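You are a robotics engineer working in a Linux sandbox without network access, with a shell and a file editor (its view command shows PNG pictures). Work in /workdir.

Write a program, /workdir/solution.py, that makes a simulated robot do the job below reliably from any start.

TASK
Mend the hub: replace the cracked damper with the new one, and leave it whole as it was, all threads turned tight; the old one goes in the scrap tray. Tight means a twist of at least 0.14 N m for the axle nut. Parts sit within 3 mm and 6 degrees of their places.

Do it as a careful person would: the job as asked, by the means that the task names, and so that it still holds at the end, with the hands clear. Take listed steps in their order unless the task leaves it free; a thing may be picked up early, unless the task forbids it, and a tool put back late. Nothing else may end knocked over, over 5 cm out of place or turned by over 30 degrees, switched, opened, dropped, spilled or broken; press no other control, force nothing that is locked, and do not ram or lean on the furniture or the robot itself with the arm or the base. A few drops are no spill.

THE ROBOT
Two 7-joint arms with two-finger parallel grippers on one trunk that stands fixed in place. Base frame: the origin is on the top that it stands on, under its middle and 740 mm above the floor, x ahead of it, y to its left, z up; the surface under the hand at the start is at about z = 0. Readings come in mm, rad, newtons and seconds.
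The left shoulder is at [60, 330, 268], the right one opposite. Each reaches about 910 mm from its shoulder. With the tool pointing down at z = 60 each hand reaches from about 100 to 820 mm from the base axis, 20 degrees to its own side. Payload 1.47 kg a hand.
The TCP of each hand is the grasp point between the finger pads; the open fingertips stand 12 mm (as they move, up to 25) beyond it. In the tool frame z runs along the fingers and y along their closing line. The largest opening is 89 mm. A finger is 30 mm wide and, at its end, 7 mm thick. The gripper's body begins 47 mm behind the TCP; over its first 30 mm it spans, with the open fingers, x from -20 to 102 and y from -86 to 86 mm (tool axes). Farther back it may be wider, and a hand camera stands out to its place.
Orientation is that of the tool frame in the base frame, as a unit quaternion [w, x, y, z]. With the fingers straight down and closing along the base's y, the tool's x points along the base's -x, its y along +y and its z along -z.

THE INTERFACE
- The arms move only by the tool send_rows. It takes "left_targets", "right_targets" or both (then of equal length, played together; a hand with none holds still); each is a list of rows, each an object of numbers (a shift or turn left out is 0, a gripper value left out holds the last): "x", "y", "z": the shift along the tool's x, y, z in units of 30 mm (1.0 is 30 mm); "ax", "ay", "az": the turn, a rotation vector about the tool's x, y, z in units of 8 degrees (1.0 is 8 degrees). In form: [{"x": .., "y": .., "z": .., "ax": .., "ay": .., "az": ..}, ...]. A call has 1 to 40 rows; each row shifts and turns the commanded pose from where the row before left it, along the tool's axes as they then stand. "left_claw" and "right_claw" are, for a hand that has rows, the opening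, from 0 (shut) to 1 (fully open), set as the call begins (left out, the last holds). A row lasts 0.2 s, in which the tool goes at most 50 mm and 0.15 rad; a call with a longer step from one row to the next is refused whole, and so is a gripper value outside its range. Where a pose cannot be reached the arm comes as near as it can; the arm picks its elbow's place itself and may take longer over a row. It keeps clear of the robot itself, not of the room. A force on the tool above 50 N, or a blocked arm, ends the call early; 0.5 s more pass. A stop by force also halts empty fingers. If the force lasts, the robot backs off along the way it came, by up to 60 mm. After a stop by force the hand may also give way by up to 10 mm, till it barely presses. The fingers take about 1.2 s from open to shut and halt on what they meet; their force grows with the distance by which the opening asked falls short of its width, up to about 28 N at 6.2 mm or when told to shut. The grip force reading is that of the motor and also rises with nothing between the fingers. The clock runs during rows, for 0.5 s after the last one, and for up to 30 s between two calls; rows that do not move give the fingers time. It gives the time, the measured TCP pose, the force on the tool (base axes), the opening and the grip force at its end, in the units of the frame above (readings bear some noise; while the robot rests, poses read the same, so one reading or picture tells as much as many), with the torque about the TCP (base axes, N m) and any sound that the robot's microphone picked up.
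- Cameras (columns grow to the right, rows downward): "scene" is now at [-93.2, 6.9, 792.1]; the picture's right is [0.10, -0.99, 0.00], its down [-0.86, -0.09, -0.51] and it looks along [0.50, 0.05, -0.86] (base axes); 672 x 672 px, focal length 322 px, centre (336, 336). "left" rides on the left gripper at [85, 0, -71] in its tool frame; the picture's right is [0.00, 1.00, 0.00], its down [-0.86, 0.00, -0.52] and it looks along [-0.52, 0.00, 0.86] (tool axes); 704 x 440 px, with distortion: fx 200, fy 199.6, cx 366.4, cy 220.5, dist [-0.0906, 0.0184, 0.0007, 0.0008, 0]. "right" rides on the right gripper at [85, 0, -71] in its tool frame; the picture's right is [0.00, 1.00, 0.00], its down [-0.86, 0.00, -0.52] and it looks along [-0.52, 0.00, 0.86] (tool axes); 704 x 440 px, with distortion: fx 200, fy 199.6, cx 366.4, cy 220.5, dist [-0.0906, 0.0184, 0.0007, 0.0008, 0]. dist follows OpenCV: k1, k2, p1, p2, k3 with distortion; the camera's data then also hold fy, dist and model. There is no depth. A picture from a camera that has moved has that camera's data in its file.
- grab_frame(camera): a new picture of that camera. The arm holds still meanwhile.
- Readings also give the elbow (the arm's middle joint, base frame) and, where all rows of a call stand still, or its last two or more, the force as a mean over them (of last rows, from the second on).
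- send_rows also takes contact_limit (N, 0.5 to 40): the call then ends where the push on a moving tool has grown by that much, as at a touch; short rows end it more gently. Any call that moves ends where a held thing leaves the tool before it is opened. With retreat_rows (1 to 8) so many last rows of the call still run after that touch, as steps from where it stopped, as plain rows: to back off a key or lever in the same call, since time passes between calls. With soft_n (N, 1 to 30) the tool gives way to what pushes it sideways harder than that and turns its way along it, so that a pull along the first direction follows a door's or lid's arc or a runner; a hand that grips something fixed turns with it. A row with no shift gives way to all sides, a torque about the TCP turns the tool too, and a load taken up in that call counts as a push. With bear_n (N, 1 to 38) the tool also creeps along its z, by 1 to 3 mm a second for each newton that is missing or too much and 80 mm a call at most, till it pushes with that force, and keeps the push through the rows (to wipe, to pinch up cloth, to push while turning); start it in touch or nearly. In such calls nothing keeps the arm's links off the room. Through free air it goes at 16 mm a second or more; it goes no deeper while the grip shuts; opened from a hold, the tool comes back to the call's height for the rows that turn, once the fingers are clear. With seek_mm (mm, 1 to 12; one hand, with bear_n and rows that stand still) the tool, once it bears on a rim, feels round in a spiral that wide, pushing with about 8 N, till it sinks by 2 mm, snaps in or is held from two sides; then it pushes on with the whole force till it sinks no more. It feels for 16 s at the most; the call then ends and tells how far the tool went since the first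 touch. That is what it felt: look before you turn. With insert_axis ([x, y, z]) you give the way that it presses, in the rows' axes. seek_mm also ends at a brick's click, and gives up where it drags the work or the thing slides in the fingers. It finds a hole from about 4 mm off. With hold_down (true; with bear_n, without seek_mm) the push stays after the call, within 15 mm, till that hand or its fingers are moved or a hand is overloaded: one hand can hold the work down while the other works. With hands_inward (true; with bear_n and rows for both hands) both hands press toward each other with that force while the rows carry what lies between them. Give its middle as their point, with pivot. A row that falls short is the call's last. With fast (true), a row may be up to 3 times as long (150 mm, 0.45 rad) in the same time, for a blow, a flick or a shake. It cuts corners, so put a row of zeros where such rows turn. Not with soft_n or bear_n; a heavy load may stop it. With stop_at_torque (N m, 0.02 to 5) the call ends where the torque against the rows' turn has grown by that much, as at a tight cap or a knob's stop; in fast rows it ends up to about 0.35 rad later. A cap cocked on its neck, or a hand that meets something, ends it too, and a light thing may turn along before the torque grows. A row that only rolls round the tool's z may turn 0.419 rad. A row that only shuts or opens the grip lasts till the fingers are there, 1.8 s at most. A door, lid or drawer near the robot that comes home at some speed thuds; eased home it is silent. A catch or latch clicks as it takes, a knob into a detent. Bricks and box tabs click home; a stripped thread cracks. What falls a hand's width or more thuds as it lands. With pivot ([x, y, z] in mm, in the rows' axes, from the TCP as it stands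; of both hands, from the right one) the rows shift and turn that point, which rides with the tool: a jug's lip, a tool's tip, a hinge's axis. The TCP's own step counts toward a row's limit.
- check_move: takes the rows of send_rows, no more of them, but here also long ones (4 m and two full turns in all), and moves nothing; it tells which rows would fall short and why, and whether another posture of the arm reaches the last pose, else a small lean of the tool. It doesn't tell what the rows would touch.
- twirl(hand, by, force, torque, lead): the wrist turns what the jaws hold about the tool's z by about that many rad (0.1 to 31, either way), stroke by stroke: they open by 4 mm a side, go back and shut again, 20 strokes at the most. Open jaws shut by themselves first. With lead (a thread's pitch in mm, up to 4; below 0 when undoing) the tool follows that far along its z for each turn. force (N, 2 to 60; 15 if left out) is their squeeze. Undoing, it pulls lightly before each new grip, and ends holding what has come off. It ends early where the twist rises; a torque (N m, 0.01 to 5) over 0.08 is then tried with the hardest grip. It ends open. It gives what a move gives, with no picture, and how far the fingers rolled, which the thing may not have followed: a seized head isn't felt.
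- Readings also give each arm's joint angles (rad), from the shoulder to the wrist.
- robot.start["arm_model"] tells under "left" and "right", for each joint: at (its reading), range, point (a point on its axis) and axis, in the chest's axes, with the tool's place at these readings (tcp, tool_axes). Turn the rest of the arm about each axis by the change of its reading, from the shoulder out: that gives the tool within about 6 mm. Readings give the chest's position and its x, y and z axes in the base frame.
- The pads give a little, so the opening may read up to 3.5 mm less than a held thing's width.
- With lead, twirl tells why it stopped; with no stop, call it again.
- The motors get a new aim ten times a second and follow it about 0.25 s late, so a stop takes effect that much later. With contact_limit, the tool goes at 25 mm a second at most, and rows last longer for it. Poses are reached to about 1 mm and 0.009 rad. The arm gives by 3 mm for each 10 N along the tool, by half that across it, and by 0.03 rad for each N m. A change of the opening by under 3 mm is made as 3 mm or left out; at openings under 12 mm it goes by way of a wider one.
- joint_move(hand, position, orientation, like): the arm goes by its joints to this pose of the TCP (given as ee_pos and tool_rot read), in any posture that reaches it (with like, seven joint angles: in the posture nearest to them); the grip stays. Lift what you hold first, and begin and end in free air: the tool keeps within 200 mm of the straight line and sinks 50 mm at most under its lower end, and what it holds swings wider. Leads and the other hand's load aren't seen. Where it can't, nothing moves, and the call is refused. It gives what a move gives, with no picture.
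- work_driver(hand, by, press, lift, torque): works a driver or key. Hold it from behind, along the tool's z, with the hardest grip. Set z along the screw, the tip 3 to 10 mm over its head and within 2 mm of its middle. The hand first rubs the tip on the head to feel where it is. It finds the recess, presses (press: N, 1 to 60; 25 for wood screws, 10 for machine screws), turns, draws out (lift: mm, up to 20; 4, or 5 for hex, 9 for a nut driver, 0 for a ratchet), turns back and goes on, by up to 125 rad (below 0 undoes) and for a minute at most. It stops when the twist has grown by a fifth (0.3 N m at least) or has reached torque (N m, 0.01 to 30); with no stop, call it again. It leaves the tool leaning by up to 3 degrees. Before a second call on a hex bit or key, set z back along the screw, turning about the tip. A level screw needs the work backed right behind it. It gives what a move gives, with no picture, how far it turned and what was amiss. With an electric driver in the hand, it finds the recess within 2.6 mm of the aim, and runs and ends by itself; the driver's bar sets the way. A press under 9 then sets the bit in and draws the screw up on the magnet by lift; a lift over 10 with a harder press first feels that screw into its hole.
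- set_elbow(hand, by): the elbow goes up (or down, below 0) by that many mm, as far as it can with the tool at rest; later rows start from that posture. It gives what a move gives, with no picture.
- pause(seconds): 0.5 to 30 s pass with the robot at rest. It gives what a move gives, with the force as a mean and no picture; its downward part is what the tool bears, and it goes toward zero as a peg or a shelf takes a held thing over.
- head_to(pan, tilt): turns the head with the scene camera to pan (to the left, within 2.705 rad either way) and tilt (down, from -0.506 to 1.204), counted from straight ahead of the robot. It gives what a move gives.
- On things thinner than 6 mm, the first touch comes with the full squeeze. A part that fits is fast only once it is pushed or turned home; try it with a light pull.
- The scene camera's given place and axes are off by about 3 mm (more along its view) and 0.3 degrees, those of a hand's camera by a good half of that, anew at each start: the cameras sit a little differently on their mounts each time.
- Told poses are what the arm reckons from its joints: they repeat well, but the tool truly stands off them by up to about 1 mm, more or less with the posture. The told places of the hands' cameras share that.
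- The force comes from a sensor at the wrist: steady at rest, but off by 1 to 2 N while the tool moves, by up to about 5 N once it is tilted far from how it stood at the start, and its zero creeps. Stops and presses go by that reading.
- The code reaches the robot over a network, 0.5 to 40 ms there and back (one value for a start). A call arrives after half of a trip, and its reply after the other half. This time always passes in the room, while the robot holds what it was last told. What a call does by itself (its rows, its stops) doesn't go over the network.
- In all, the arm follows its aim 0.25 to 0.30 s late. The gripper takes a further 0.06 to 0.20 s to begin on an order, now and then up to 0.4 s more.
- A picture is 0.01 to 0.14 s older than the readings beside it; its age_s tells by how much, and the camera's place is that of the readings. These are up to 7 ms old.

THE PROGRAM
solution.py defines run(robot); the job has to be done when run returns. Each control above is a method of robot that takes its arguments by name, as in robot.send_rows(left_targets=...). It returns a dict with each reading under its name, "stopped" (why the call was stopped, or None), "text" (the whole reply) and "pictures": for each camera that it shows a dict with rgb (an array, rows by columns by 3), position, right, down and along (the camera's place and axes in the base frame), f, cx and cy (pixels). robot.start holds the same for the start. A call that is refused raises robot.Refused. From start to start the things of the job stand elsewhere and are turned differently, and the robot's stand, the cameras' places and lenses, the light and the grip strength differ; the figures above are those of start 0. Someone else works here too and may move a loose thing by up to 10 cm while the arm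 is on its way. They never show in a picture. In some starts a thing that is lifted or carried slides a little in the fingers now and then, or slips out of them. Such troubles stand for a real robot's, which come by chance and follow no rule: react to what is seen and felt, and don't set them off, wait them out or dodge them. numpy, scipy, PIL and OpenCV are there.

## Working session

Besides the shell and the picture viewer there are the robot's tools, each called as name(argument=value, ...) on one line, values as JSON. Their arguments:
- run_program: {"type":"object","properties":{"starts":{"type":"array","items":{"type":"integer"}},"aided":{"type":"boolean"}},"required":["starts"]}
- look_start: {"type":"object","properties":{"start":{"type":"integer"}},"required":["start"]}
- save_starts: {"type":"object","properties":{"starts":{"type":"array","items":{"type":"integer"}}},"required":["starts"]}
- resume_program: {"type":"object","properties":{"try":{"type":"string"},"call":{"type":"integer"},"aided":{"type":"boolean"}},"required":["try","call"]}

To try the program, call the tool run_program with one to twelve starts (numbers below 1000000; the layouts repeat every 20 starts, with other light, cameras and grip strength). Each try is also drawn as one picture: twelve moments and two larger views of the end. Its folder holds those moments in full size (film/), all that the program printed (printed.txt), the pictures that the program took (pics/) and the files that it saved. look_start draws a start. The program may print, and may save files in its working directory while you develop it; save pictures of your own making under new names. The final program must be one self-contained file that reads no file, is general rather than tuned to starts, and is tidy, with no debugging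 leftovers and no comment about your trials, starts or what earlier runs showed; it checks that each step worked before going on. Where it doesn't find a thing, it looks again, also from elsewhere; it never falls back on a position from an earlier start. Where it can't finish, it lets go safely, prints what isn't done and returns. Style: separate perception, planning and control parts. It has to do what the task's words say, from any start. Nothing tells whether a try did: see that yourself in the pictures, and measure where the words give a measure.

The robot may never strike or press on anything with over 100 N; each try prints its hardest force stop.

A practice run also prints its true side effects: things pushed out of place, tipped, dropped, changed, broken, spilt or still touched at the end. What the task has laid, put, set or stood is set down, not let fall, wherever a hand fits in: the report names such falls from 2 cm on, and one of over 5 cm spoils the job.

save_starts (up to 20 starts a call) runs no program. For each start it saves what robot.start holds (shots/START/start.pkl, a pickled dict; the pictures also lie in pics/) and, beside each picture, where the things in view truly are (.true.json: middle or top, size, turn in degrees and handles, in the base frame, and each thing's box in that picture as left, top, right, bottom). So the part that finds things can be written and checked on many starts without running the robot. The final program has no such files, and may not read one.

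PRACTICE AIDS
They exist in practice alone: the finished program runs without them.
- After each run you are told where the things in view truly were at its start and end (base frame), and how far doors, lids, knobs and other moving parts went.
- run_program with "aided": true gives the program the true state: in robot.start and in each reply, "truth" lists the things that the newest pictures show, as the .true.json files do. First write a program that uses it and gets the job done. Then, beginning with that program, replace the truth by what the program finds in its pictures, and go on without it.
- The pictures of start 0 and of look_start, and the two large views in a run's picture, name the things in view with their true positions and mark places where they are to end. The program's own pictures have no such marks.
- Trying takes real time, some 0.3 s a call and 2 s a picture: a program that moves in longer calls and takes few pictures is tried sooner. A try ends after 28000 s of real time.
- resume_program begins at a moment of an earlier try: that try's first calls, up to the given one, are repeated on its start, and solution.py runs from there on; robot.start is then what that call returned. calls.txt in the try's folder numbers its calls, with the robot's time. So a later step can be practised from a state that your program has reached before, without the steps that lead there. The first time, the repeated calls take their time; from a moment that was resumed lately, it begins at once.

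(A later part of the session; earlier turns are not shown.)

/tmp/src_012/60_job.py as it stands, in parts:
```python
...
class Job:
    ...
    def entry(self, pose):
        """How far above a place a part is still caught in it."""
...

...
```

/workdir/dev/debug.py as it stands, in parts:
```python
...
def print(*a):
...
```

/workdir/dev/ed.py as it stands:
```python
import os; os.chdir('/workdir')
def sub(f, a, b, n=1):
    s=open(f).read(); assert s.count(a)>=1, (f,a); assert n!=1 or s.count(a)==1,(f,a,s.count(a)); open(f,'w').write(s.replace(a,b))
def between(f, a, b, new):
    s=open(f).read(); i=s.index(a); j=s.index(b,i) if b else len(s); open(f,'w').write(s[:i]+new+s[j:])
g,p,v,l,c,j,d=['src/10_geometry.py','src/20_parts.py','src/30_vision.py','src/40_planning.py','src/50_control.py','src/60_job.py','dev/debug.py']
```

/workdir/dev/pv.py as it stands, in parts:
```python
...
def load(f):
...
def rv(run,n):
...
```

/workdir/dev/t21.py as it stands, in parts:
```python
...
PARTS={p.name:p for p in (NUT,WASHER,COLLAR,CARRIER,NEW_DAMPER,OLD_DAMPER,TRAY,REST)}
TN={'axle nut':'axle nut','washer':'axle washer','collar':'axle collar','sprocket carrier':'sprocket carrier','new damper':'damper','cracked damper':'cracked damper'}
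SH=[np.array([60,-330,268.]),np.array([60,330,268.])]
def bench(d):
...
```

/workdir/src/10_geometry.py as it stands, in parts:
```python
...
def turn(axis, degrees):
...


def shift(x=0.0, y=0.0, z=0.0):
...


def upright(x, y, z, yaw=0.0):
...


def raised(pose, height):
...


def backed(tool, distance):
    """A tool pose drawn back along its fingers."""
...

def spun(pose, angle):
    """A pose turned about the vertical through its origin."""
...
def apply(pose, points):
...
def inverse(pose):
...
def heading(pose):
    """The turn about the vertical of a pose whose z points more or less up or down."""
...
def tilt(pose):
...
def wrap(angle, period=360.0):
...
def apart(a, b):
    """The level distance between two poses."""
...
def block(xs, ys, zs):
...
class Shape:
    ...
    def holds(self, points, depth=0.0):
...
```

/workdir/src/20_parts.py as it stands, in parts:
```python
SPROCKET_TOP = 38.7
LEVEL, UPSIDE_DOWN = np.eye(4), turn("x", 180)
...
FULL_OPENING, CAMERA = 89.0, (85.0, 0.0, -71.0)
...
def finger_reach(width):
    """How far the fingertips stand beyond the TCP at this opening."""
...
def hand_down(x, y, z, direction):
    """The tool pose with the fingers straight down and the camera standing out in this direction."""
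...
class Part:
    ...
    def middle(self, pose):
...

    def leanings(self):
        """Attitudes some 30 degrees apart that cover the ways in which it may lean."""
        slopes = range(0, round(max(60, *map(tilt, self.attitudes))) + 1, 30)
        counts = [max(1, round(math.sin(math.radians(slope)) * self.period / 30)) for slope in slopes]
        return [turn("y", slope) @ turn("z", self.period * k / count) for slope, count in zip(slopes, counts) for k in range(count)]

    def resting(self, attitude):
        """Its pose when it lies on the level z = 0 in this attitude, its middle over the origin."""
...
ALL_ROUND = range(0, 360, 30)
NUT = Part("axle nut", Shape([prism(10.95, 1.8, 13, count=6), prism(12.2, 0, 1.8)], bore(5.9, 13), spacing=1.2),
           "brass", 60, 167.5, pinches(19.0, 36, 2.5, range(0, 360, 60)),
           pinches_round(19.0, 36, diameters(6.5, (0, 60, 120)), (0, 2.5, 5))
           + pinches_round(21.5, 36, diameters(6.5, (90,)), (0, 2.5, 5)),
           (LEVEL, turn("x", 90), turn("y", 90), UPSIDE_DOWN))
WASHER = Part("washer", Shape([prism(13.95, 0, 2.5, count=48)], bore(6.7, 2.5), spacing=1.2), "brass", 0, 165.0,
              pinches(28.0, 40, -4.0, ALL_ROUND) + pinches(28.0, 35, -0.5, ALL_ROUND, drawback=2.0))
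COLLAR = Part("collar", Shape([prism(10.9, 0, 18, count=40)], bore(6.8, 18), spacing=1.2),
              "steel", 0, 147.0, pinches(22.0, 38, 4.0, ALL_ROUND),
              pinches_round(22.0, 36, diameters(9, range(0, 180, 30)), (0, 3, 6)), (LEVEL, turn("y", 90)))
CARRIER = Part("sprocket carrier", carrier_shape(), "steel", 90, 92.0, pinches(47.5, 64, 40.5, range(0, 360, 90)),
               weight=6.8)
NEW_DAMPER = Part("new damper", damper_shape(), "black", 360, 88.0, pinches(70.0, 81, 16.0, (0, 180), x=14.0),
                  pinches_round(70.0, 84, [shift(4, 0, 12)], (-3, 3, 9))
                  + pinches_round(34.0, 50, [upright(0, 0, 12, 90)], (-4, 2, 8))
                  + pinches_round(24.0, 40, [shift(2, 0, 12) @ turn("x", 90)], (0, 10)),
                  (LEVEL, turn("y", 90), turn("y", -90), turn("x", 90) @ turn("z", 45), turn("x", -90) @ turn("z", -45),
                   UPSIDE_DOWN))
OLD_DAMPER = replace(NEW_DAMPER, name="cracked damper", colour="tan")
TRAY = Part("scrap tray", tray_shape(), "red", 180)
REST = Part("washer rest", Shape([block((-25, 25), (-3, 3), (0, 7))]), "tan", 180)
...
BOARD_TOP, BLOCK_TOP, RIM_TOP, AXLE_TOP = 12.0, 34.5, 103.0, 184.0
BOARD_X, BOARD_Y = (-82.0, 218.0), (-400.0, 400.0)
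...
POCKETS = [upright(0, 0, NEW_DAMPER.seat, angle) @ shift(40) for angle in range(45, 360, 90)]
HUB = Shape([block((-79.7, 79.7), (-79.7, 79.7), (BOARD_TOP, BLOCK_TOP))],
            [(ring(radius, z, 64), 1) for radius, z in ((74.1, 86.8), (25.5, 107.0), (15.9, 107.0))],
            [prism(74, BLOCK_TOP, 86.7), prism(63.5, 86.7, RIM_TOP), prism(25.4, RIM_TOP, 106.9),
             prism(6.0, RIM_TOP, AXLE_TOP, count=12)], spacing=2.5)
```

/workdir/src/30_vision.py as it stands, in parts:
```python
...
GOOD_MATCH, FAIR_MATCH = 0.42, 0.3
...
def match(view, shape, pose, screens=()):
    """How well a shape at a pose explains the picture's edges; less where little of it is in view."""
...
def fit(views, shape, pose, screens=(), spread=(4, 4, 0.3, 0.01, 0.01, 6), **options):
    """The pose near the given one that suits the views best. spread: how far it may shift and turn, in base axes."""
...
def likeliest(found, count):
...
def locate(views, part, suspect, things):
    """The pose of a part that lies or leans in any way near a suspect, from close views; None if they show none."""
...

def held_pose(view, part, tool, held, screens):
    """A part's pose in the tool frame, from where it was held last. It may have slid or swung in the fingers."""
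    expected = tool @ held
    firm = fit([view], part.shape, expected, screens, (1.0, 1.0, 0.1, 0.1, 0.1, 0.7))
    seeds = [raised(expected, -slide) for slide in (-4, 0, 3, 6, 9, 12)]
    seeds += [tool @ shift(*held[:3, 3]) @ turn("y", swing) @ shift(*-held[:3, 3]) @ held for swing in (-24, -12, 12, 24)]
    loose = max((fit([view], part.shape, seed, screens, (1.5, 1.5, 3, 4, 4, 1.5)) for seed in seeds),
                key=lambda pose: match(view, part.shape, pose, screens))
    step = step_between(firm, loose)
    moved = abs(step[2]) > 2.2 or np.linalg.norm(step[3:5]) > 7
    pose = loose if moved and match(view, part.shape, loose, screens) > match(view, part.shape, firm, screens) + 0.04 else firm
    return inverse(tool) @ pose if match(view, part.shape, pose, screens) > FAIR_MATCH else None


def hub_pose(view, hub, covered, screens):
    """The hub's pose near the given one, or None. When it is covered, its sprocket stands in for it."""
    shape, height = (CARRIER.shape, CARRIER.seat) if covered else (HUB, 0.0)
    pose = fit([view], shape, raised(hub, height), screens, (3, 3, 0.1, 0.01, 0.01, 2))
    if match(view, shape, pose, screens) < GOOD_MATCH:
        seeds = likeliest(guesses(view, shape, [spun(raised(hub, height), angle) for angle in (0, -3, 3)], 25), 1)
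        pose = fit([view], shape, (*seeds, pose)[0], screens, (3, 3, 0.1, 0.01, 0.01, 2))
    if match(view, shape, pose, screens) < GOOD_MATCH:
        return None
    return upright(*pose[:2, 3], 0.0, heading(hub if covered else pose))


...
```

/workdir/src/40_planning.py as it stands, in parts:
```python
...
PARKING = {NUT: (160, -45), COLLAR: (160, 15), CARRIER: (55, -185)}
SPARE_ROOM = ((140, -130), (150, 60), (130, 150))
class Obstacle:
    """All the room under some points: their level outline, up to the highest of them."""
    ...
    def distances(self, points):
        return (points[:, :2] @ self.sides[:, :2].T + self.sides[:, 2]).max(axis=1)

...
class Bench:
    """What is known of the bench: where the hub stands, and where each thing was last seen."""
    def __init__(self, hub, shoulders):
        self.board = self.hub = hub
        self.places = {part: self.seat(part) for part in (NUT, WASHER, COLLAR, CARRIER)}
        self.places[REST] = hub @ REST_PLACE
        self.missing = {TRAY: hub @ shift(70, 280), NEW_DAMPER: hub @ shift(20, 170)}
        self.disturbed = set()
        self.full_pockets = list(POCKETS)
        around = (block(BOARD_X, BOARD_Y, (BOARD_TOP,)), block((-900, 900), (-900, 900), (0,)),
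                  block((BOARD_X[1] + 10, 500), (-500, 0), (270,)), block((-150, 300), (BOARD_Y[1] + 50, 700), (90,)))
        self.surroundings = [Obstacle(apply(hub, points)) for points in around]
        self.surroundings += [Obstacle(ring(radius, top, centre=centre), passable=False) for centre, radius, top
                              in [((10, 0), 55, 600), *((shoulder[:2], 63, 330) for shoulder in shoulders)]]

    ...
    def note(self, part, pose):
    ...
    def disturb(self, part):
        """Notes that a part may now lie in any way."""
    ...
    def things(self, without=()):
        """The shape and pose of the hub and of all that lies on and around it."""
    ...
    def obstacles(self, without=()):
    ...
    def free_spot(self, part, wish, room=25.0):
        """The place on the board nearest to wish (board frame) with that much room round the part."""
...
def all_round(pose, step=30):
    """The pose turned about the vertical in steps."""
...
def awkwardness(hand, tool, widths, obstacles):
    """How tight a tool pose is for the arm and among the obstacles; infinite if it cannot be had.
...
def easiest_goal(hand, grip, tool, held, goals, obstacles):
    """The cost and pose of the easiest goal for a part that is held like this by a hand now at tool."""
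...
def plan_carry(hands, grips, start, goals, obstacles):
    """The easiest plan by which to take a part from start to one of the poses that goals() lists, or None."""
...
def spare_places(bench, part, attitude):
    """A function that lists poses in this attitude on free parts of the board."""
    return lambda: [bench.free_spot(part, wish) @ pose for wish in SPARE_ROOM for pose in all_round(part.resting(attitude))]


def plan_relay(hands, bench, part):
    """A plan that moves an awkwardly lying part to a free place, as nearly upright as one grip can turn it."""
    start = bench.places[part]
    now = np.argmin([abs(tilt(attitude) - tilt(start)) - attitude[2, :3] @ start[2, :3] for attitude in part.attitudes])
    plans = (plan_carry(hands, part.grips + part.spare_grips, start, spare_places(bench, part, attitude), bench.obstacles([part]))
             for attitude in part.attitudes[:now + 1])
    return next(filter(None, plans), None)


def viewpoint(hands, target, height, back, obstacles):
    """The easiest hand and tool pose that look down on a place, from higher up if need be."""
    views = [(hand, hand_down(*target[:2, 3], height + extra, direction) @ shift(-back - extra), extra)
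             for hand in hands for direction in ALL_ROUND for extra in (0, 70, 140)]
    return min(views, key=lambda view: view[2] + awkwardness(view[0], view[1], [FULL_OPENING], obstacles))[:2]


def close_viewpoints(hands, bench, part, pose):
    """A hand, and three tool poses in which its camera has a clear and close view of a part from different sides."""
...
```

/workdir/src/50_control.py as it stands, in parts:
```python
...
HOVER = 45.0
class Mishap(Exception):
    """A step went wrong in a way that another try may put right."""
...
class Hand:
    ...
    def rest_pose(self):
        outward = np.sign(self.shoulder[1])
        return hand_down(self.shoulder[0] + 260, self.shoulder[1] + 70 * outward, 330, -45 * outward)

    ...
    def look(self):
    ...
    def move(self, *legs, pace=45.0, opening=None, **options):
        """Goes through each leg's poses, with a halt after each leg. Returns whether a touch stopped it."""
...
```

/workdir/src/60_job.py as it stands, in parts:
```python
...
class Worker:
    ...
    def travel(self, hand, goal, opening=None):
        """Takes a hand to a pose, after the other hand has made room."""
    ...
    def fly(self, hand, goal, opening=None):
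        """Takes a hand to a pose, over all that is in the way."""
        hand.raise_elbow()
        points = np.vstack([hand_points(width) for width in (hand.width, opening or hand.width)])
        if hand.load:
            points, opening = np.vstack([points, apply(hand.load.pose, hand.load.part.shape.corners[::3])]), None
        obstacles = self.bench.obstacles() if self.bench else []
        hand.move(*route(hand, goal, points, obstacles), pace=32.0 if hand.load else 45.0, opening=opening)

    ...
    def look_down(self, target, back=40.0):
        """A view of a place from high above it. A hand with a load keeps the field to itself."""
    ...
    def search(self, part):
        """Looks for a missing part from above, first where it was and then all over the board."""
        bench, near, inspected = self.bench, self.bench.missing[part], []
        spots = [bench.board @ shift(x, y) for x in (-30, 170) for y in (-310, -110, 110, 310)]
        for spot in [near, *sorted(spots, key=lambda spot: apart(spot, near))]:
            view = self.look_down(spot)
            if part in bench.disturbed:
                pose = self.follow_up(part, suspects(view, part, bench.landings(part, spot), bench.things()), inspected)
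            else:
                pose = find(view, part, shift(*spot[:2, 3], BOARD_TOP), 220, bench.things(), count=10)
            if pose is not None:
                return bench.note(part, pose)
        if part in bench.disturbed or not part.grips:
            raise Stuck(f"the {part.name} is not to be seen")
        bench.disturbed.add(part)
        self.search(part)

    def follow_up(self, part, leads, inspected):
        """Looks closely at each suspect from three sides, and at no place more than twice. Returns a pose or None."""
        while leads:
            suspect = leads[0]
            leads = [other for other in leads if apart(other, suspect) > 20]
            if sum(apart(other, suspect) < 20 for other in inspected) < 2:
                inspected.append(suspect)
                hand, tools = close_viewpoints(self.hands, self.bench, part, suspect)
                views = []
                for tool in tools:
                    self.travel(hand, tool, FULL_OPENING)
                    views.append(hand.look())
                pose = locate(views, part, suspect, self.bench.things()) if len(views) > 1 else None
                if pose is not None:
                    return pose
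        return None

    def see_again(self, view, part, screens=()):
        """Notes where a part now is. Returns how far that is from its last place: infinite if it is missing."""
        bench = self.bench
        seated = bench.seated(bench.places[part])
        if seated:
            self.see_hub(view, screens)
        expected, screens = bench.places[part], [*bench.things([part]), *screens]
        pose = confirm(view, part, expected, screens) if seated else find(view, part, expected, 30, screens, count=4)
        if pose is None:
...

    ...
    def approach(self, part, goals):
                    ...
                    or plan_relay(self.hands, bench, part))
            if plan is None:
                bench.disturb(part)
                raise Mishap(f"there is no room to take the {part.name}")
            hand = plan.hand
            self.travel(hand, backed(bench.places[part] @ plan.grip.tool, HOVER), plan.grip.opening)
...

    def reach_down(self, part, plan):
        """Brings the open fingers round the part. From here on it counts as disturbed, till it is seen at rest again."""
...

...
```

```bash
cd /workdir && cat > /tmp/e.py <<'EOF'
exec(open('/workdir/dev/ed.py').read())
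between(v, "def held_pose(", "def hub_pose", '''def held_pose(view, part, tool, held, screens):
    """A part's pose in the tool frame, or None. It may have slid or swung in the fingers, but that needs clear evidence."""
    expected = tool @ held
    cases = [(abs(angle) / 300, spun(expected, angle), (1, 1, 0.1, 0.1, 0.1, 1.5)) for angle in (0, -4, 4)]
    cases += [(0.06, raised(expected, -slide), (1, 1, 3, 0.2, 0.2, 1.5)) for slide in (-4, 3, 6, 9, 12)]
    cases += [(0.2, tool @ shift(*held[:3, 3]) @ turn("y", swing) @ shift(*-held[:3, 3]) @ held, (1.5, 1.5, 3, 4, 4, 1.5))
              for swing in (-24, -12, 0, 12, 24)]
    fits = [(doubt, fit([view], part.shape, seed, screens, spread)) for doubt, seed, spread in cases]
    pose = likeliest([(match(view, part.shape, pose, screens) - doubt, pose) for doubt, pose in fits], 1)[0]
    return inverse(tool) @ pose if match(view, part.shape, pose, screens) > FAIR_MATCH else None


''')
# rest pose, shoulders, search views
sub(c, "return hand_down(self.shoulder[0] + 260, self.shoulder[1] + 70 * outward, 330, -45 * outward)", "return hand_down(self.shoulder[0] + 250, self.shoulder[1] + 130 * outward, 330, 0)")
sub(l, "*((shoulder[:2], 63, 330) for shoulder in shoulders)", "*((shoulder[:2], 80, 330) for shoulder in shoulders)")
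sub(j, "            view = self.look_down(spot)\n", "            view = self.look_down(spot, back=-30 if part in bench.disturbed else 40)\n")
between(j, "    def follow_up(", "    def see_again", '''    def follow_up(self, part, leads, inspected):
        """Looks closely at the first few suspects from three sides, and at no place more than twice. Returns a pose or None."""
        for _ in range(3):
            leads = [lead for lead in leads if sum(apart(other, lead) < 20 for other in inspected) < 2]
            if not leads:
                break
            inspected.append(leads[0])
            hand, tools = close_viewpoints(self.hands, self.bench, part, leads[0])
            views = []
            for tool in tools:
                self.travel(hand, tool, FULL_OPENING)
                views.append(hand.look())
            pose = locate(views, part, leads[0], self.bench.things()) if len(views) > 1 else None
            if pose is not None:
                return pose
            leads = [lead for lead in leads if apart(lead, leads[0]) > 20]
        return None

''')
EOF
python3 /tmp/e.py; cat > /tmp/t.py <<'EOF'
exec(open('/workdir/dev/t21.py').read().split("if __name__")[0])
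R=pickle.load(open('/tmp/held.pkl','rb'))
def job(r):
    run,n=r[1:3]; v=rv(run,n); name,held=v.d['load']; part=PARTS[name]; e=v.tool@held
    t=min([t for t in v.truth if t['name']==TN[name]],key=lambda t:np.linalg.norm(part.middle(e)-t['centre']))
    p=held_pose(v,part,v.tool,held,[(HUB,shift(*e[:2,3]))][:0]); q=e if p is None else v.tool@p
    return name,run,n,p is None,part.middle(q)-t['centre'],tilt(q)-t['tilt'],wrap(heading(q)-t['yaw'],360 if 'damper' in name else 90) if part.period>60 else 0
from multiprocessing import Pool
with Pool(2) as P: O=P.map(job,R,4)
for name in PARTS:
    o=[x for x in O if x[0]==name]
    if o: print(name,len(o),'none',sum(x[3] for x in o),'rms',np.sqrt(np.mean([x[4]**2 for x in o],axis=0)))
for x in O:
    if np.linalg.norm(x[4][:2])>2 or abs(x[4][2])>2.5 or abs(x[5])>3 or abs(x[6])>1.6: print(x[0],x[1],x[2],x[3],x[4].round(1),round(x[5]),round(x[6],1))
EOF
python3 /tmp/t.py
```

```text
axle nut 35 none 0 rms [0.72 0.83 1.06]
washer 36 none 0 rms [0.61 0.66 0.44]
collar 34 none 0 rms [0.94 0.67 0.48]
sprocket carrier 31 none 0 rms [0.6  0.59 0.6 ]
new damper 22 none 0 rms [0.8  0.68 0.71]
cracked damper 15 none 0 rms [0.7 0.8 0.3]
collar 019_start22 29 False [ 2.9  0.5 -1.5] 0 0
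axle nut 020_start25 14 False [0.5 2.  1.8] 0 0
washer 020_start25 18 False [0.7 2.  0. ] 0 0
sprocket carrier 020_start25 26 False [0.8 1.9 0.3] 0 -0.2
new damper 020_start26 38 False [ 0.8 -0.9 -0.1] -4 -0.6
new damper 020_start26 39 False [ 0.8 -0.6  0.5] -4 -0.9
new damper 020_start26 40 False [ 1.5 -0.1  0.5] -4 -0.1
new damper 020_start26 41 False [ 1.  -0.6  0.6] -4 -0.0
new damper 020_start26 42 False [0.6 0.1 0.4] -4 -0.5
axle nut 020_start27 14 False [0.7 1.4 3.3] 0 0
new damper 020_start27 38 False [-0.1 -0.8  1.1] -4 -1.2
collar 020_start33 22 False [-1.4  1.6 -0.1] 0 0
```

```bash
cd /workdir && cat > /tmp/e.py <<'EOF'
exec(open('/workdir/dev/ed.py').read())
sub(p, '''    def leanings(self):''', '''    def likeness(self, pose):
        """How near a pose comes to each of the attitudes, from -1 to 1."""
        return [attitude[2, :3] @ pose[2, :3] for attitude in self.attitudes]

    def plainest(self, pose):
        """Of the poses that look like this one, the nearest to an attitude."""
        return max((pose @ turn("z", angle) for angle in range(0, 360, self.period or 2)), key=lambda pose: max(self.likeness(pose)))

    def leanings(self):''')
sub(l, '''    now = np.argmin([abs(tilt(attitude) - tilt(start)) - attitude[2, :3] @ start[2, :3] for attitude in part.attitudes])
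''', '')
sub(l, "for attitude in part.attitudes[:now + 1])", "for attitude in part.attitudes[:np.argmax(part.likeness(start)) + 1])")
sub(j, '''            if pose is not None:
                return pose
            leads''', '''            if pose is not None:
                return part.plainest(pose)
            leads''')
EOF
python3 /tmp/e.py; cat dev/t20.py; grep -h "hub leaflet" -o runs/020_start24/*.txt | head -1; python3 - <<'EOF'
import json,glob
for s in range(0,20):
    for f in glob.glob(f'/workdir/shots/{s}/pics/*scene*.true.json'):
        T=json.load(open(f)); T=T if isinstance(T,list) else T.get('things',T)
        h=[t for t in T if t['name']=='wheel hub'][0]; L=[t for t in T if 'leaflet' in t['name']]
        if L and s<20: print(s,[round(a-b) for a,b in zip(L[0]['centre'],h['centre'])][:2],L[0].get('size'),L[0].get('yaw'),L[0].get('tilt'),end=' ; ')
EOF
```

```text
exec(open('/workdir/dev/pv.py').read())
v=rv('018_start12',56); hub=upright(234.6,-105.8,0,-0.1)
b=Bench(hub,[np.array([60,-330,268.]),np.array([60,330,268.])]); b.places.pop(NUT)
t=time.time(); s=suspects(v,NUT,b.landings(NUT,shift(395,-148,0)),b.things()); print([ (ps(p),round(merit([v],NUT,p,b.things()),2)) for p in s],time.time()-t)
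v=rv('018_start12',57)
t=time.time(); s=suspects(v,NUT,b.landings(NUT,shift(395,-148,0)),b.things()); print([ (ps(p),round(merit([v],NUT,p,b.things()),2)) for p in s],time.time()-t)
vs=[rv('018_start12',n) for n in (57,58,59)]
t=time.time(); p=locate(vs,NUT,s[0],b.things()); print(ps(p),NUT.middle(p),p[2,:3],merit(vs,NUT,p,b.things()),time.time()-t, [t for t in vs[1].truth if 'nut' in t['name']])
grid([draw(v,[(NUT.shape,p)],25,8) for v in vs],3)
class H:
    def __init__(s,side,y): s.side=side; s.shoulder=np.array([60,y,268.])
hands=[H('right',-330),H('left',330)]
t=time.time(); h,tools=close_viewpoints(hands,b,NUT,p); print(h.side,[(x[:3,3].round(),round(heading(x))) for x in tools],time.time()-t)
b.note(NUT,p); t=time.time(); pl=plan_relay(hands,b,NUT); print(pl and (pl.hand.side,ps(p@pl.grip.tool),pl.cost,pl.grip.width,ps(pl.goals()[0])),time.time()-t)
1 [351, -311] [420.0, 193.0, 265.0] -89.0 0 ; 4 [343, -308] [420.0, 193.0, 265.0] -91.0 0 ; 5 [347, -349] [420.0, 193.0, 265.0] -90.0 0 ; 8 [344, -314] [420.0, 193.0, 265.0] -94.0 0 ; 9 [355, -247] [420.0, 193.0, 265.0] -89.0 0 ; 10 [357, -306] [420.0, 193.0, 265.0] -90.0 0 ; 11 [355, -295] [420.0, 193.0, 265.0] -90.0 0 ; 12 [349, -331] [420.0, 193.0, 265.0] -88.0 0 ; 13 [333, -249] [420.0, 193.0, 265.0] -90.0 0 ; 15 [339, -258] [420.0, 193.0, 265.0] -91.0 0 ; 
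```

```bash
cd /workdir && cat > /tmp/e.py <<'EOF'
exec(open('/workdir/dev/ed.py').read())
between(l, "        around = (block(", "        self.surroundings +=", '''        board, table = block(BOARD_X, BOARD_Y, (BOARD_TOP,)), block((-900, 900), (-900, 900), (0,))
        shirt = block((-150, 300), (BOARD_Y[1] + 50, 700), (90,))
        leaflet = [block((BOARD_X[1] + 10 + top / 3, 500), (-570, -20), (top + 90,)) for top in (0, 90, 180)]
        self.surroundings = [Obstacle(apply(hub, points)) for points in (board, table, shirt, *leaflet)]
''')
EOF
python3 /tmp/e.py; cat > dev/t24.py <<'EOF'
exec(open('/workdir/dev/t21.py').read().split("if __name__")[0])
class H:
    def __init__(s,side,y): s.side=side; s.shoulder=np.array([60,y,268.]); s.setbacks=[]
hands=[H('right',-330),H('left',330)]
def case(seed):
    rng=np.random.default_rng(seed); hub=upright(rng.choice([234,284]),rng.choice([-55,-105,-155,-205]),0); b=Bench(hub,SH)
    part=[NUT,COLLAR,WASHER,OLD_DAMPER,NEW_DAMPER][seed%5]
    b.note(TRAY,hub@upright(88,330,12,90*0)); b.note(NEW_DAMPER,hub@upright(rng.uniform(-60,90),rng.uniform(130,205),12,rng.uniform(0,360)))
    for q in (NUT,WASHER,COLLAR,CARRIER):
        if q is part: break
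        b.places[q]=raised(b.places[REST],7) if q is WASHER else b.free_spot(q,PARKING[q])
    if 'damper' in part.name: b.full_pockets=POCKETS[1:]
    b.places.pop(part,None)
    end={NUT:(160,-45),COLLAR:(160,15),WASHER:(48,-332),OLD_DAMPER:(88,330),NEW_DAMPER:(20,170)}[part]
    for _ in range(200):
        xy=np.array(end)*rng.uniform(0,1)+rng.normal(0,60,2); att=part.attitudes[rng.integers(len(part.attitudes))]
        if part is NUT and att is NUT.attitudes[2]: continue
        onb=BOARD_X[0]<xy[0]<BOARD_X[1] and abs(xy[1])<400
        z=12 if onb else 0
        if np.abs(xy).max()<79: z=(CARRIER.seat+SPROCKET_TOP if b.covered else 112) if np.linalg.norm(xy)<(72 if b.covered else 60) else BLOCK_TOP
        pose=hub@upright(*xy,z,rng.uniform(0,360))@part.resting(att)@turn('z',(part.period or 1)*rng.integers(360))
        pts=apply(pose,part.shape.points)
        if not any(s.holds(apply(inverse(q),pts),0.3).any() for s,q in b.things()) and min(o.distances(pts).min() for o in b.surroundings[2:])>0 and (onb and b.surroundings[0].distances(pts).max()<15 or b.surroundings[0].distances(pts).min()>0): break
    pose=part.plainest(pose); b.places[part]=pose; t0=time.time()
    goals={NUT:lambda:all_round(b.free_spot(NUT,PARKING[NUT])),COLLAR:lambda:all_round(b.free_spot(COLLAR,PARKING[COLLAR])),WASHER:lambda:all_round(raised(b.places[REST],7)),
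           OLD_DAMPER:lambda:[b.places[TRAY]@upright(0,0,4,a) for a in (90,270)],NEW_DAMPER:lambda:[hub@POCKETS[0]]}[part]
    chain=[]; first=pose
    for k in range(6):
        pl=plan_carry(hands,part.grips,b.places[part],goals,b.obstacles([part]))
        if pl: chain.append('ok'); break
        pl=plan_relay(hands,b,part)
        if not pl: chain.append('NONE'); break
        c,g=easiest_goal(pl.hand,pl.grip,b.places[part]@pl.grip.tool,inverse(pl.grip.tool),pl.goals(),b.obstacles([part]))
        if part is NUT and abs(g[2,0])>.9: g=g@turn('z',30)
        b.places[part]=part.plainest(g); chain.append(int(np.argmax(part.likeness(g))))
    return part.name,hub[:2,3],xy.round(),z,int(np.argmax(part.likeness(first))),chain,round(time.time()-t0,1)
if __name__=='__main__':
    from multiprocessing import Pool
    with Pool(2) as P: R=P.map(case,range(int(sys.argv[1])),5)
    for n in PARTS:
        r=[x for x in R if x[0]==n]
        if r: print(n,sum(x[5][-1]=='ok' for x in r),len(r),'max t',max(x[6] for x in r),'mean relays',round(np.mean([len(x[5])-1 for x in r]),1))
    for x in sorted(R,key=lambda x:x[0]):
        if x[5][-1]!='ok': print(*x)
EOF
time timeout 570 python3 dev/t24.py 300
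```

```text
real	9m30.010s
user	0m0.872s
sys	0m0.129s
```

```bash
cd /workdir && pkill -f t24.py; cat > /tmp/t.py <<'EOF'
import sys; sys.argv=['x']
exec(open('/workdir/dev/t24.py').read().split("if __name__=='__main__':\n    from")[0])
import cProfile,pstats
pr=cProfile.Profile(); pr.enable()
for s in range(10):
    t=time.time(); print(case(s),round(time.time()-t,1),flush=True)
pr.disable(); pstats.Stats(pr).sort_stats('tottime').print_stats(8)
EOF
timeout 300 python3 /tmp/t.py 2>&1 | cut -c1-160
```

```text
('axle nut', array([ 284., -155.]), array([152.,  42.]), 12, 3, [1, 0, 'ok'], 10.6) 10.6
('collar', array([ 234., -155.]), array([ 42., -13.]), 130.7, 0, [0, 'ok'], 5.0) 5.1
('washer', array([ 284., -105.]), array([  97., -219.]), 12, 0, ['ok'], 0.2) 0.2
('cracked damper', array([284., -55.]), array([24., 16.]), 112, 2, [0, 'ok'], 2.8) 2.9
('new damper', array([ 284., -205.]), array([ 25., 187.]), 12, 5, [1, 0, 'ok'], 7.6) 7.7
('axle nut', array([ 284., -205.]), array([ 176., -119.]), 12, 1, [0, 'ok'], 3.5) 3.5
('collar', array([ 234., -155.]), array([150.,  76.]), 12, 1, [0, 'ok'], 3.7) 3.8
('washer', array([ 284., -155.]), array([-45., -96.]), 12, 0, ['NONE'], 1.2) 1.3
('cracked damper', array([ 284., -105.]), array([ 65., 230.]), 12, 2, [0, 'ok'], 3.0) 3.1
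('new damper', array([ 234., -205.]), array([-13., 148.]), 12, 4, [0, 'ok'], 2.3) 2.4
         11374388 function calls (11298027 primitive calls) in 40.640 seconds

   Ordered by: internal time
   List reduced from 234 to 8 due to restriction <8>

   ncalls  tottime  percall  cumtime  percall filename:lineno(function)
   824959   18.904    0.000   18.904    0.000 {method 'reduce' of 'numpy.ufunc' objects}
   361762   10.116    0.000   28.293    0.000 <string>:21(distances)
    81995    2.836    0.000    2.870    0.000 <string>:64(apply)
    31313    1.442    0.000    1.695    0.000 <string>:16(__init__)
   325991    1.007    0.000    8.965    0.000 <string>:24(gap)
   113672    0.693    0.000   11.987    0.000 <string>:131(awkwardness)
```

```bash
cd /workdir && cat > /tmp/e.py <<'EOF'
exec(open('/workdir/dev/ed.py').read())
sub(l, "return (points[:, :2] @ self.sides[:, :2].T + self.sides[:, 2]).max(axis=1)", "return (self.sides[:, :2] @ points[:, :2].T + self.sides[:, 2:]).max(axis=0)")
sub(l, "return lambda: [bench.free_spot(part, wish) @ pose for wish in SPARE_ROOM for pose in all_round(part.resting(attitude))]",
       "return lambda: [pose for wish in SPARE_ROOM for pose in all_round(bench.free_spot(part, wish) @ part.resting(attitude))]")
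EOF
python3 /tmp/e.py; time timeout 570 python3 dev/t24.py 300
```

```text
axle nut 57 60 max t 5.2 mean relays 1.6
washer 53 60 max t 0.4 mean relays 0.0
collar 55 60 max t 5.4 mean relays 0.9
new damper 59 60 max t 5.6 mean relays 1.3
cracked damper 60 60 max t 3.3 mean relays 1.2
axle nut [ 284. -205.] [ 96. -23.] 12 1 [1, 1, 1, 1, 1, 1] 3.8
axle nut [ 234. -155.] [ 212. -110.] 12 0 ['NONE'] 0.3
axle nut [ 284. -105.] [  45. -144.] 12 1 [1, 1, 1, 1, 1, 1] 4.5
collar [ 234. -105.] [95. 16.] 12 1 [1, 1, 1, 1, 1, 1] 3.9
collar [ 284. -105.] [121.  -6.] 12 1 [1, 1, 1, 1, 1, 1] 3.4
collar [ 234. -155.] [ 97. -58.] 12 1 [1, 1, 1, 1, 1, 1] 5.4
collar [ 234. -155.] [231.   6.] 0 0 ['NONE'] 0.2
collar [ 234. -105.] [235.  -1.] 0 0 ['NONE'] 0.2
new damper [284. -55.] [ 26. 116.] 12 1 [1, 1, 1, 1, 1, 1] 5.6
washer [ 284. -155.] [-45. -96.] 12 0 ['NONE'] 0.1
washer [ 284. -105.] [-74. -96.] 12 0 ['NONE'] 0.1
washer [ 284. -155.] [-36. -98.] 12 0 ['NONE'] 0.1
washer [ 234. -155.] [ 68. -57.] 34.5 0 ['NONE'] 0.1
washer [ 234. -105.] [105. -47.] 12 0 ['NONE'] 0.1
washer [ 234. -155.] [ -78. -182.] 12 0 ['NONE'] 0.1
washer [234. -55.] [ -71. -353.] 12 0 ['NONE'] 0.1
real	2m31.905s
user	4m54.774s
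sys	0m5.011s
```

```bash
cd /workdir && cat > /tmp/e.py <<'EOF'
exec(open('/workdir/dev/ed.py').read())
between(l, "def spare_places(", "def plan_relay", '''def spare_places(bench, part, attitude):
    """A function that lists poses in this attitude on free parts of the board.

    A part on its side is laid lengthwise on the board, where a hand has room to lean over either end.
    """
    return lambda: [pose for wish in SPARE_ROOM for pose in all_round(bench.free_spot(part, wish) @ part.resting(attitude))
                    if abs(pose[:3, 2] @ bench.board[:3, 0]) < 0.6]


''')
EOF
python3 /tmp/e.py; time timeout 570 python3 dev/t24.py 600
```

```text
axle nut 115 120 max t 4.7 mean relays 1.5
washer 108 120 max t 0.3 mean relays 0.0
collar 110 120 max t 5.2 mean relays 0.9
new damper 117 120 max t 6.8 mean relays 1.4
cracked damper 116 120 max t 8.9 mean relays 1.3
axle nut [ 234. -155.] [ 212. -110.] 12 0 ['NONE'] 0.2
axle nut [ 284. -105.] [  45. -144.] 12 1 [1, 1, 1, 1, 1, 1] 3.5
axle nut [234. -55.] [107. -71.] 12 3 [1, 1, 1, 1, 1, 1] 3.6
axle nut [234. -55.] [ -61. -105.] 12 3 [1, 1, 1, 1, 1, 1] 4.0
axle nut [ 284. -105.] [ 92. -24.] 12 1 ['NONE'] 0.7
collar [ 234. -105.] [95. 16.] 12 1 [1, 1, 1, 1, 1, 1] 4.1
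collar [ 284. -105.] [121.  -6.] 12 1 [1, 1, 1, 1, 1, 1] 4.0
collar [ 234. -155.] [ 97. -58.] 12 1 [1, 1, 1, 1, 1, 1] 3.3
collar [ 234. -155.] [231.   6.] 0 0 ['NONE'] 0.2
collar [ 234. -105.] [235.  -1.] 0 0 ['NONE'] 0.2
collar [234. -55.] [-21.  93.] 12 1 ['NONE'] 0.3
collar [234. -55.] [ 78. -41.] 34.5 1 [1, 1, 1, 1, 1, 1] 3.8
collar [ 284. -205.] [58. 68.] 34.5 1 ['NONE'] 0.5
collar [ 234. -205.] [193. -16.] 12 1 [1, 1, 1, 1, 1, 1] 5.2
collar [ 234. -205.] [94. 78.] 12 1 ['NONE'] 0.4
cracked damper [ 234. -205.] [43. 95.] 12 3 ['NONE'] 0.4
cracked damper [284. -55.] [  9. 238.] 12 5 [1, 1, 1, 1, 1, 1] 4.5
cracked damper [ 234. -105.] [130. 196.] 12 5 [1, 1, 1, 1, 1, 1] 8.0
cracked damper [234. -55.] [ 81. 199.] 12 5 [1, 1, 1, 1, 1, 1] 8.9
new damper [284. -55.] [ 26. 116.] 12 1 [1, 1, 1, 1, 1, 1] 4.0
new damper [284. -55.] [ 93. 217.] 12 5 [1, 1, 1, 1, 1, 1] 4.5
new damper [ 284. -205.] [ 73. 162.] 12 5 [1, 1, 1, 1, 1, 1] 6.8
washer [ 284. -155.] [-45. -96.] 12 0 ['NONE'] 0.1
washer [ 284. -105.] [-74. -96.] 12 0 ['NONE'] 0.1
washer [ 284. -155.] [-36. -98.] 12 0 ['NONE'] 0.1
washer [ 234. -155.] [ 68. -57.] 34.5 0 ['NONE'] 0.1
washer [ 234. -105.] [105. -47.] 12 0 ['NONE'] 0.1
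washer [ 234. -155.] [ -78. -182.] 12 0 ['NONE'] 0.1
washer [234. -55.] [ -71. -353.] 12 0 ['NONE'] 0.1
washer [ 284. -205.] [113.  21.] 12 0 ['NONE'] 0.1
washer [ 234. -205.] [95. 50.] 12 0 ['NONE'] 0.1
washer [ 234. -155.] [  65. -103.] 12 0 ['NONE'] 0.1
washer [ 234. -105.] [-103.  -92.] 0 0 ['NONE'] 0.1
washer [ 284. -155.] [ 62. -75.] 34.5 0 ['NONE'] 0.1
real	4m42.256s
user	9m6.165s
sys	0m9.323s
```

```bash
cd /workdir && cat > /tmp/t.py <<'EOF'
exec(open('/workdir/dev/t24.py').read().split("if __name__=='__main__':\n    from")[0])
# feasibility of the next relay from every spare goal
for hx,hy in ((234,-55),(284,-105),(234,-205)):
  for part,atts in ((NUT,(1,)),(COLLAR,(1,)),(NEW_DAMPER,(1,2))):
    hub=upright(hx,hy,0); b=Bench(hub,SH); b.note(TRAY,hub@upright(88,330,12)); b.note(NEW_DAMPER,hub@upright(20,170,12,30))
    for q in (NUT,WASHER,COLLAR,CARRIER):
        if q is part: break
        b.places[q]=raised(b.places[REST],7) if q is WASHER else b.free_spot(q,PARKING[q])
    for a in atts:
        line=''
        for wish in SPARE_ROOM:
            b.places.pop(part,None); spot=b.free_spot(part,wish); line+=f' {(spot-hub)[:2,3]}'
            for g in all_round(spot@part.resting(part.attitudes[a]),60)[:6]:
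                pl=plan_carry(hands,part.grips+part.spare_grips,g,spare_places(b,part,LEVEL),b.obstacles([part]))
                line+=f" {round(math.degrees(math.atan2(g[1,2],g[0,2])))}:{'-' if not pl else round(pl.cost,1)}"
        print(hx,hy,part.name[:6],a,line,flush=True)
EOF
timeout 560 python3 /tmp/t.py
```

```text
234 -55 axle n 1  [ 140.2 -127.8] -90:2.8 -30:- 30:- 90:2.8 150:- -150:2.8 [150.2  62.2] -90:2.9 -30:- 30:2.7 90:2.8 150:3.4 -150:- [130.2 152.2] -90:2.7 -30:2.7 30:2.7 90:2.8 150:2.8 -150:4.5
234 -55 collar 1  [ 138.9 -129.1] 0:- 60:3.1 120:- 180:3.2 -120:2.9 -60:3.4 [148.9  60.9] 0:2.9 60:2.8 120:2.9 180:- -120:- -60:4.0 [128.9 150.9] 0:2.8 60:2.9 120:2.9 180:2.8 -120:- -60:2.9
234 -55 new da 1  [ 169.45 -118.55] 0:- 60:- 120:4.3 180:- -120:6.4 -60:- [149.45  91.45] 0:2.9 60:2.9 120:3.0 180:4.5 -120:- -60:3.7 [129.45 151.45] 0:2.8 60:2.8 120:2.8 180:3.3 -120:- -60:3.2
234 -55 new da 2  [ 169.45 -118.55] 180:2.8 -120:3.7 -60:- 0:- 60:- 120:2.8 [149.45  91.45] 180:3.1 -120:2.9 -60:- 0:2.3 60:2.2 120:2.2 [129.45 151.45] 180:2.2 -120:2.7 -60:2.4 0:2.2 60:2.2 120:2.1
284 -105 axle n 1  [ 140.2 -127.8] -90:2.8 -30:- 30:- 90:2.8 150:- -150:3.0 [150.2  62.2] -90:2.9 -30:- 30:2.7 90:2.7 150:3.4 -150:- [130.2 152.2] -90:2.7 -30:2.7 30:2.7 90:2.8 150:2.8 -150:4.6
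284 -105 collar 1  [ 138.9 -129.1] 0:- 60:3.1 120:- 180:3.3 -120:2.9 -60:3.4 [148.9  60.9] 0:2.9 60:2.8 120:2.9 180:- -120:- -60:4.0 [128.9 150.9] 0:2.8 60:2.9 120:2.8 180:2.9 -120:- -60:2.9
284 -105 new da 1  [ 169.45 -118.55] 0:- 60:- 120:4.4 180:- -120:6.3 -60:- [149.45  91.45] 0:3.0 60:2.9 120:3.0 180:4.5 -120:- -60:3.7 [129.45 151.45] 0:2.8 60:2.9 120:2.8 180:3.3 -120:- -60:3.2
284 -105 new da 2  [ 169.45 -118.55] 180:2.8 -120:3.7 -60:- 0:- 60:- 120:2.9 [149.45  91.45] 180:3.1 -120:2.9 -60:- 0:2.5 60:2.2 120:2.2 [129.45 151.45] 180:2.2 -120:2.7 -60:2.4 0:2.2 60:2.2 120:2.2
234 -205 axle n 1  [ 140.2 -127.8] -90:2.8 -30:- 30:- 90:2.8 150:- -150:2.9 [150.2  62.2] -90:2.9 -30:- 30:2.7 90:2.7 150:3.4 -150:- [130.2 152.2] -90:2.7 -30:2.7 30:2.7 90:2.7 150:2.7 -150:4.5
234 -205 collar 1  [ 138.9 -129.1] 0:- 60:3.1 120:- 180:3.8 -120:2.8 -60:3.4 [148.9  60.9] 0:2.9 60:2.8 120:2.9 180:- -120:- -60:4.0 [128.9 150.9] 0:2.8 60:2.9 120:2.8 180:2.8 -120:- -60:2.9
234 -205 new da 1  [ 169.45 -118.55] 0:- 60:- 120:4.4 180:- -120:6.3 -60:- [149.45  91.45] 0:2.9 60:2.9 120:3.1 180:4.5 -120:- -60:3.7 [129.45 151.45] 0:2.8 60:2.8 120:2.8 180:3.3 -120:- -60:3.1
234 -205 new da 2  [ 169.45 -118.55] 180:3.1 -120:3.6 -60:- 0:- 60:- 120:2.9 [149.45  91.45] 180:3.1 -120:2.9 -60:- 0:2.3 60:2.2 120:2.2 [129.45 151.45] 180:2.2 -120:2.7 -60:2.4 0:2.2 60:2.2 120:2.2
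```

```bash
cd /workdir && sed -i 's/bench.board\[:3, 0\]) < 0.6\]/bench.board[:3, 0]) < 0.3]/' src/40_planning.py && time timeout 570 python3 dev/t24.py 600 | grep -v "^washer \["
```

```text
axle nut 118 120 max t 7.0 mean relays 1.4
washer 108 120 max t 0.3 mean relays 0.0
collar 115 120 max t 3.6 mean relays 0.8
new damper 118 120 max t 6.1 mean relays 1.3
cracked damper 118 120 max t 3.7 mean relays 1.3
axle nut [ 234. -155.] [ 212. -110.] 12 0 ['NONE'] 0.2
axle nut [ 284. -105.] [ 92. -24.] 12 1 ['NONE'] 0.4
collar [ 234. -155.] [231.   6.] 0 0 ['NONE'] 0.2
collar [ 234. -105.] [235.  -1.] 0 0 ['NONE'] 0.2
collar [234. -55.] [-21.  93.] 12 1 ['NONE'] 0.3
collar [ 284. -205.] [58. 68.] 34.5 1 ['NONE'] 0.7
collar [ 234. -205.] [94. 78.] 12 1 ['NONE'] 0.5
cracked damper [ 284. -205.] [126.  72.] 12 3 [2, 2, 2, 2, 2, 2] 2.7
cracked damper [ 234. -205.] [43. 95.] 12 3 ['NONE'] 0.4
new damper [ 284. -155.] [-32.  26.] 112 5 [3, 2, 2, 2, 2, 2] 6.1
new damper [ 284. -205.] [-55. 131.] 12 3 [2, 2, 2, 2, 2, 2] 2.6
real	4m36.407s
user	8m55.492s
sys	0m8.974s
```

```bash
cd /workdir && cat > /tmp/e.py <<'EOF'
exec(open('/workdir/dev/ed.py').read())
sub(l, "all_round(bench.free_spot(part, wish) @ part.resting(attitude))", "all_round(bench.free_spot(part, wish, 50) @ part.resting(attitude))")
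sub(l, '''def viewpoint(''', '''def plan_drag(hands, bench, part):
    """For a part that is hemmed in: a hand, and the poses between which its shut fingertips draw it out. Or None."""
    pose, obstacles, strokes = bench.places[part], bench.obstacles([part]), []
    top = shift(*part.middle(pose)[:2], apply(pose, part.shape.corners)[:, 2].max())
    for direction in ALL_ROUND:
        for lean, flip in ((20, 90), (20, 270), (35, 90), (35, 270), (50, 90), (50, 270)):
            stroke = [top @ turn("z", direction) @ shift(x) @ turn("y", lean) @ hand_down(-7, 0, finger_reach(0), flip) for x in (0, 45)]
            strokes += [(sum(awkwardness(hand, tool, [0], obstacles) for tool in stroke), hand, stroke) for hand in hands]
    cost, hand, stroke = min(strokes, key=lambda entry: entry[0])
    return (hand, *stroke) if cost < math.inf else None


def viewpoint(''')
sub(j, '''            if plan is None:
                bench.disturb(part)
                raise Mishap(f"there is no room to take the {part.name}")
''', '''            if plan is None:
                self.drag_out(part)
                continue
''')
sub(j, '''    def reach_down(''', '''    def drag_out(self, part):
        """Draws a part into the open, with shut fingertips pressed lightly on top of it."""
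        plan = plan_drag(self.hands, self.bench, part)
        if plan is None:
            self.bench.disturb(part)
            raise Mishap(f"there is no room to take the {part.name}")
        hand, start, end = plan
        self.travel(hand, backed(start, HOVER), 0)
        self.bench.disturb(part)
        hand.move(backed(start, 10))
        hand.move(raised(start, -4), pace=3, contact_limit=3)
        hand.move(shift(*(end - start)[:3, 3]) @ hand.aim, pace=5, contact_limit=15)
        hand.move(backed(hand.aim, HOVER))

    def reach_down(''')
sub(j, "for width in (hand.width, opening or hand.width)])", "for width in (hand.width, hand.width if opening is None else opening)])")
sub('dev/t24.py', "        if not pl: chain.append('NONE'); break\n", """        if not pl:
            dr=plan_drag(hands,b,part)
            if not dr: chain.append('NONE'); break
            chain.append('drag'); q=shift(*(dr[2]-dr[1])[:3,3])@b.places[part]
            if z==BLOCK_TOP and np.abs((q-hub)[:2,3]).max()>80: q=raised(q,-22.5); z=12
            b.places[part]=q; continue
""")
sub('dev/t24.py', "if x[5][-1]!='ok':", "if x[5][-1]!='ok' or 'drag' in x[5]:")
EOF
python3 /tmp/e.py; time timeout 570 python3 dev/t24.py 600
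```

```text
axle nut 120 120 max t 8.8 mean relays 1.4
washer 120 120 max t 0.7 mean relays 0.1
collar 119 120 max t 3.8 mean relays 0.9
new damper 120 120 max t 5.8 mean relays 1.3
cracked damper 115 120 max t 12.3 mean relays 1.4
axle nut [ 234. -155.] [ 212. -110.] 12 0 ['drag', 'ok'] 0.5
axle nut [ 284. -105.] [ 92. -24.] 12 1 ['drag', 0, 'ok'] 1.5
collar [ 234. -155.] [231.   6.] 0 0 ['drag', 'drag', 'drag', 'drag', 'drag', 'drag'] 3.8
collar [ 234. -105.] [235.  -1.] 0 0 ['drag', 0, 'ok'] 1.6
collar [234. -55.] [-21.  93.] 12 1 ['drag', 1, 0, 'ok'] 3.2
collar [ 284. -205.] [58. 68.] 12 1 ['drag', 0, 'ok'] 2.3
collar [ 234. -205.] [94. 78.] 12 1 ['drag', 0, 'ok'] 1.4
cracked damper [ 284. -205.] [-50. 138.] 12 2 [2, 2, 2, 2, 2, 2] 12.2
cracked damper [ 234. -205.] [43. 95.] 12 3 ['drag', 2, 0, 'ok'] 3.1
cracked damper [ 234. -205.] [151. 136.] 12 4 [2, 2, 2, 2, 2, 2] 12.3
cracked damper [284. -55.] [-32. 151.] 12 1 [1, 1, 1, 1, 1, 1] 7.1
cracked damper [ 234. -155.] [161. 120.] 12 5 [1, 1, 1, 1, 1, 1] 7.3
cracked damper [ 234. -205.] [-24. 271.] 12 4 [2, 2, 2, 2, 2, 2] 8.0
washer [ 284. -155.] [-45. -96.] 12 0 ['drag', 'ok'] 0.2
washer [ 284. -105.] [-74. -96.] 12 0 ['drag', 'ok'] 0.2
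washer [ 284. -155.] [-36. -98.] 12 0 ['drag', 'ok'] 0.4
washer [ 234. -155.] [ 68. -57.] 12 0 ['drag', 'ok'] 0.3
washer [ 234. -105.] [105. -47.] 12 0 ['drag', 'ok'] 0.3
washer [ 234. -155.] [ -78. -182.] 12 0 ['drag', 'ok'] 0.2
washer [234. -55.] [ -71. -353.] 12 0 ['drag', 'ok'] 0.5
washer [ 284. -205.] [113.  21.] 12 0 ['drag', 'ok'] 0.4
washer [ 234. -205.] [95. 50.] 12 0 ['drag', 'ok'] 0.5
washer [ 234. -155.] [  65. -103.] 12 0 ['drag', 'ok'] 0.3
washer [ 234. -105.] [-103.  -92.] 0 0 ['drag', 0, 'ok'] 0.7
washer [ 284. -155.] [ 62. -75.] 12 0 ['drag', 'ok'] 0.3
real	6m15.712s
user	12m9.275s
sys	0m10.883s
```

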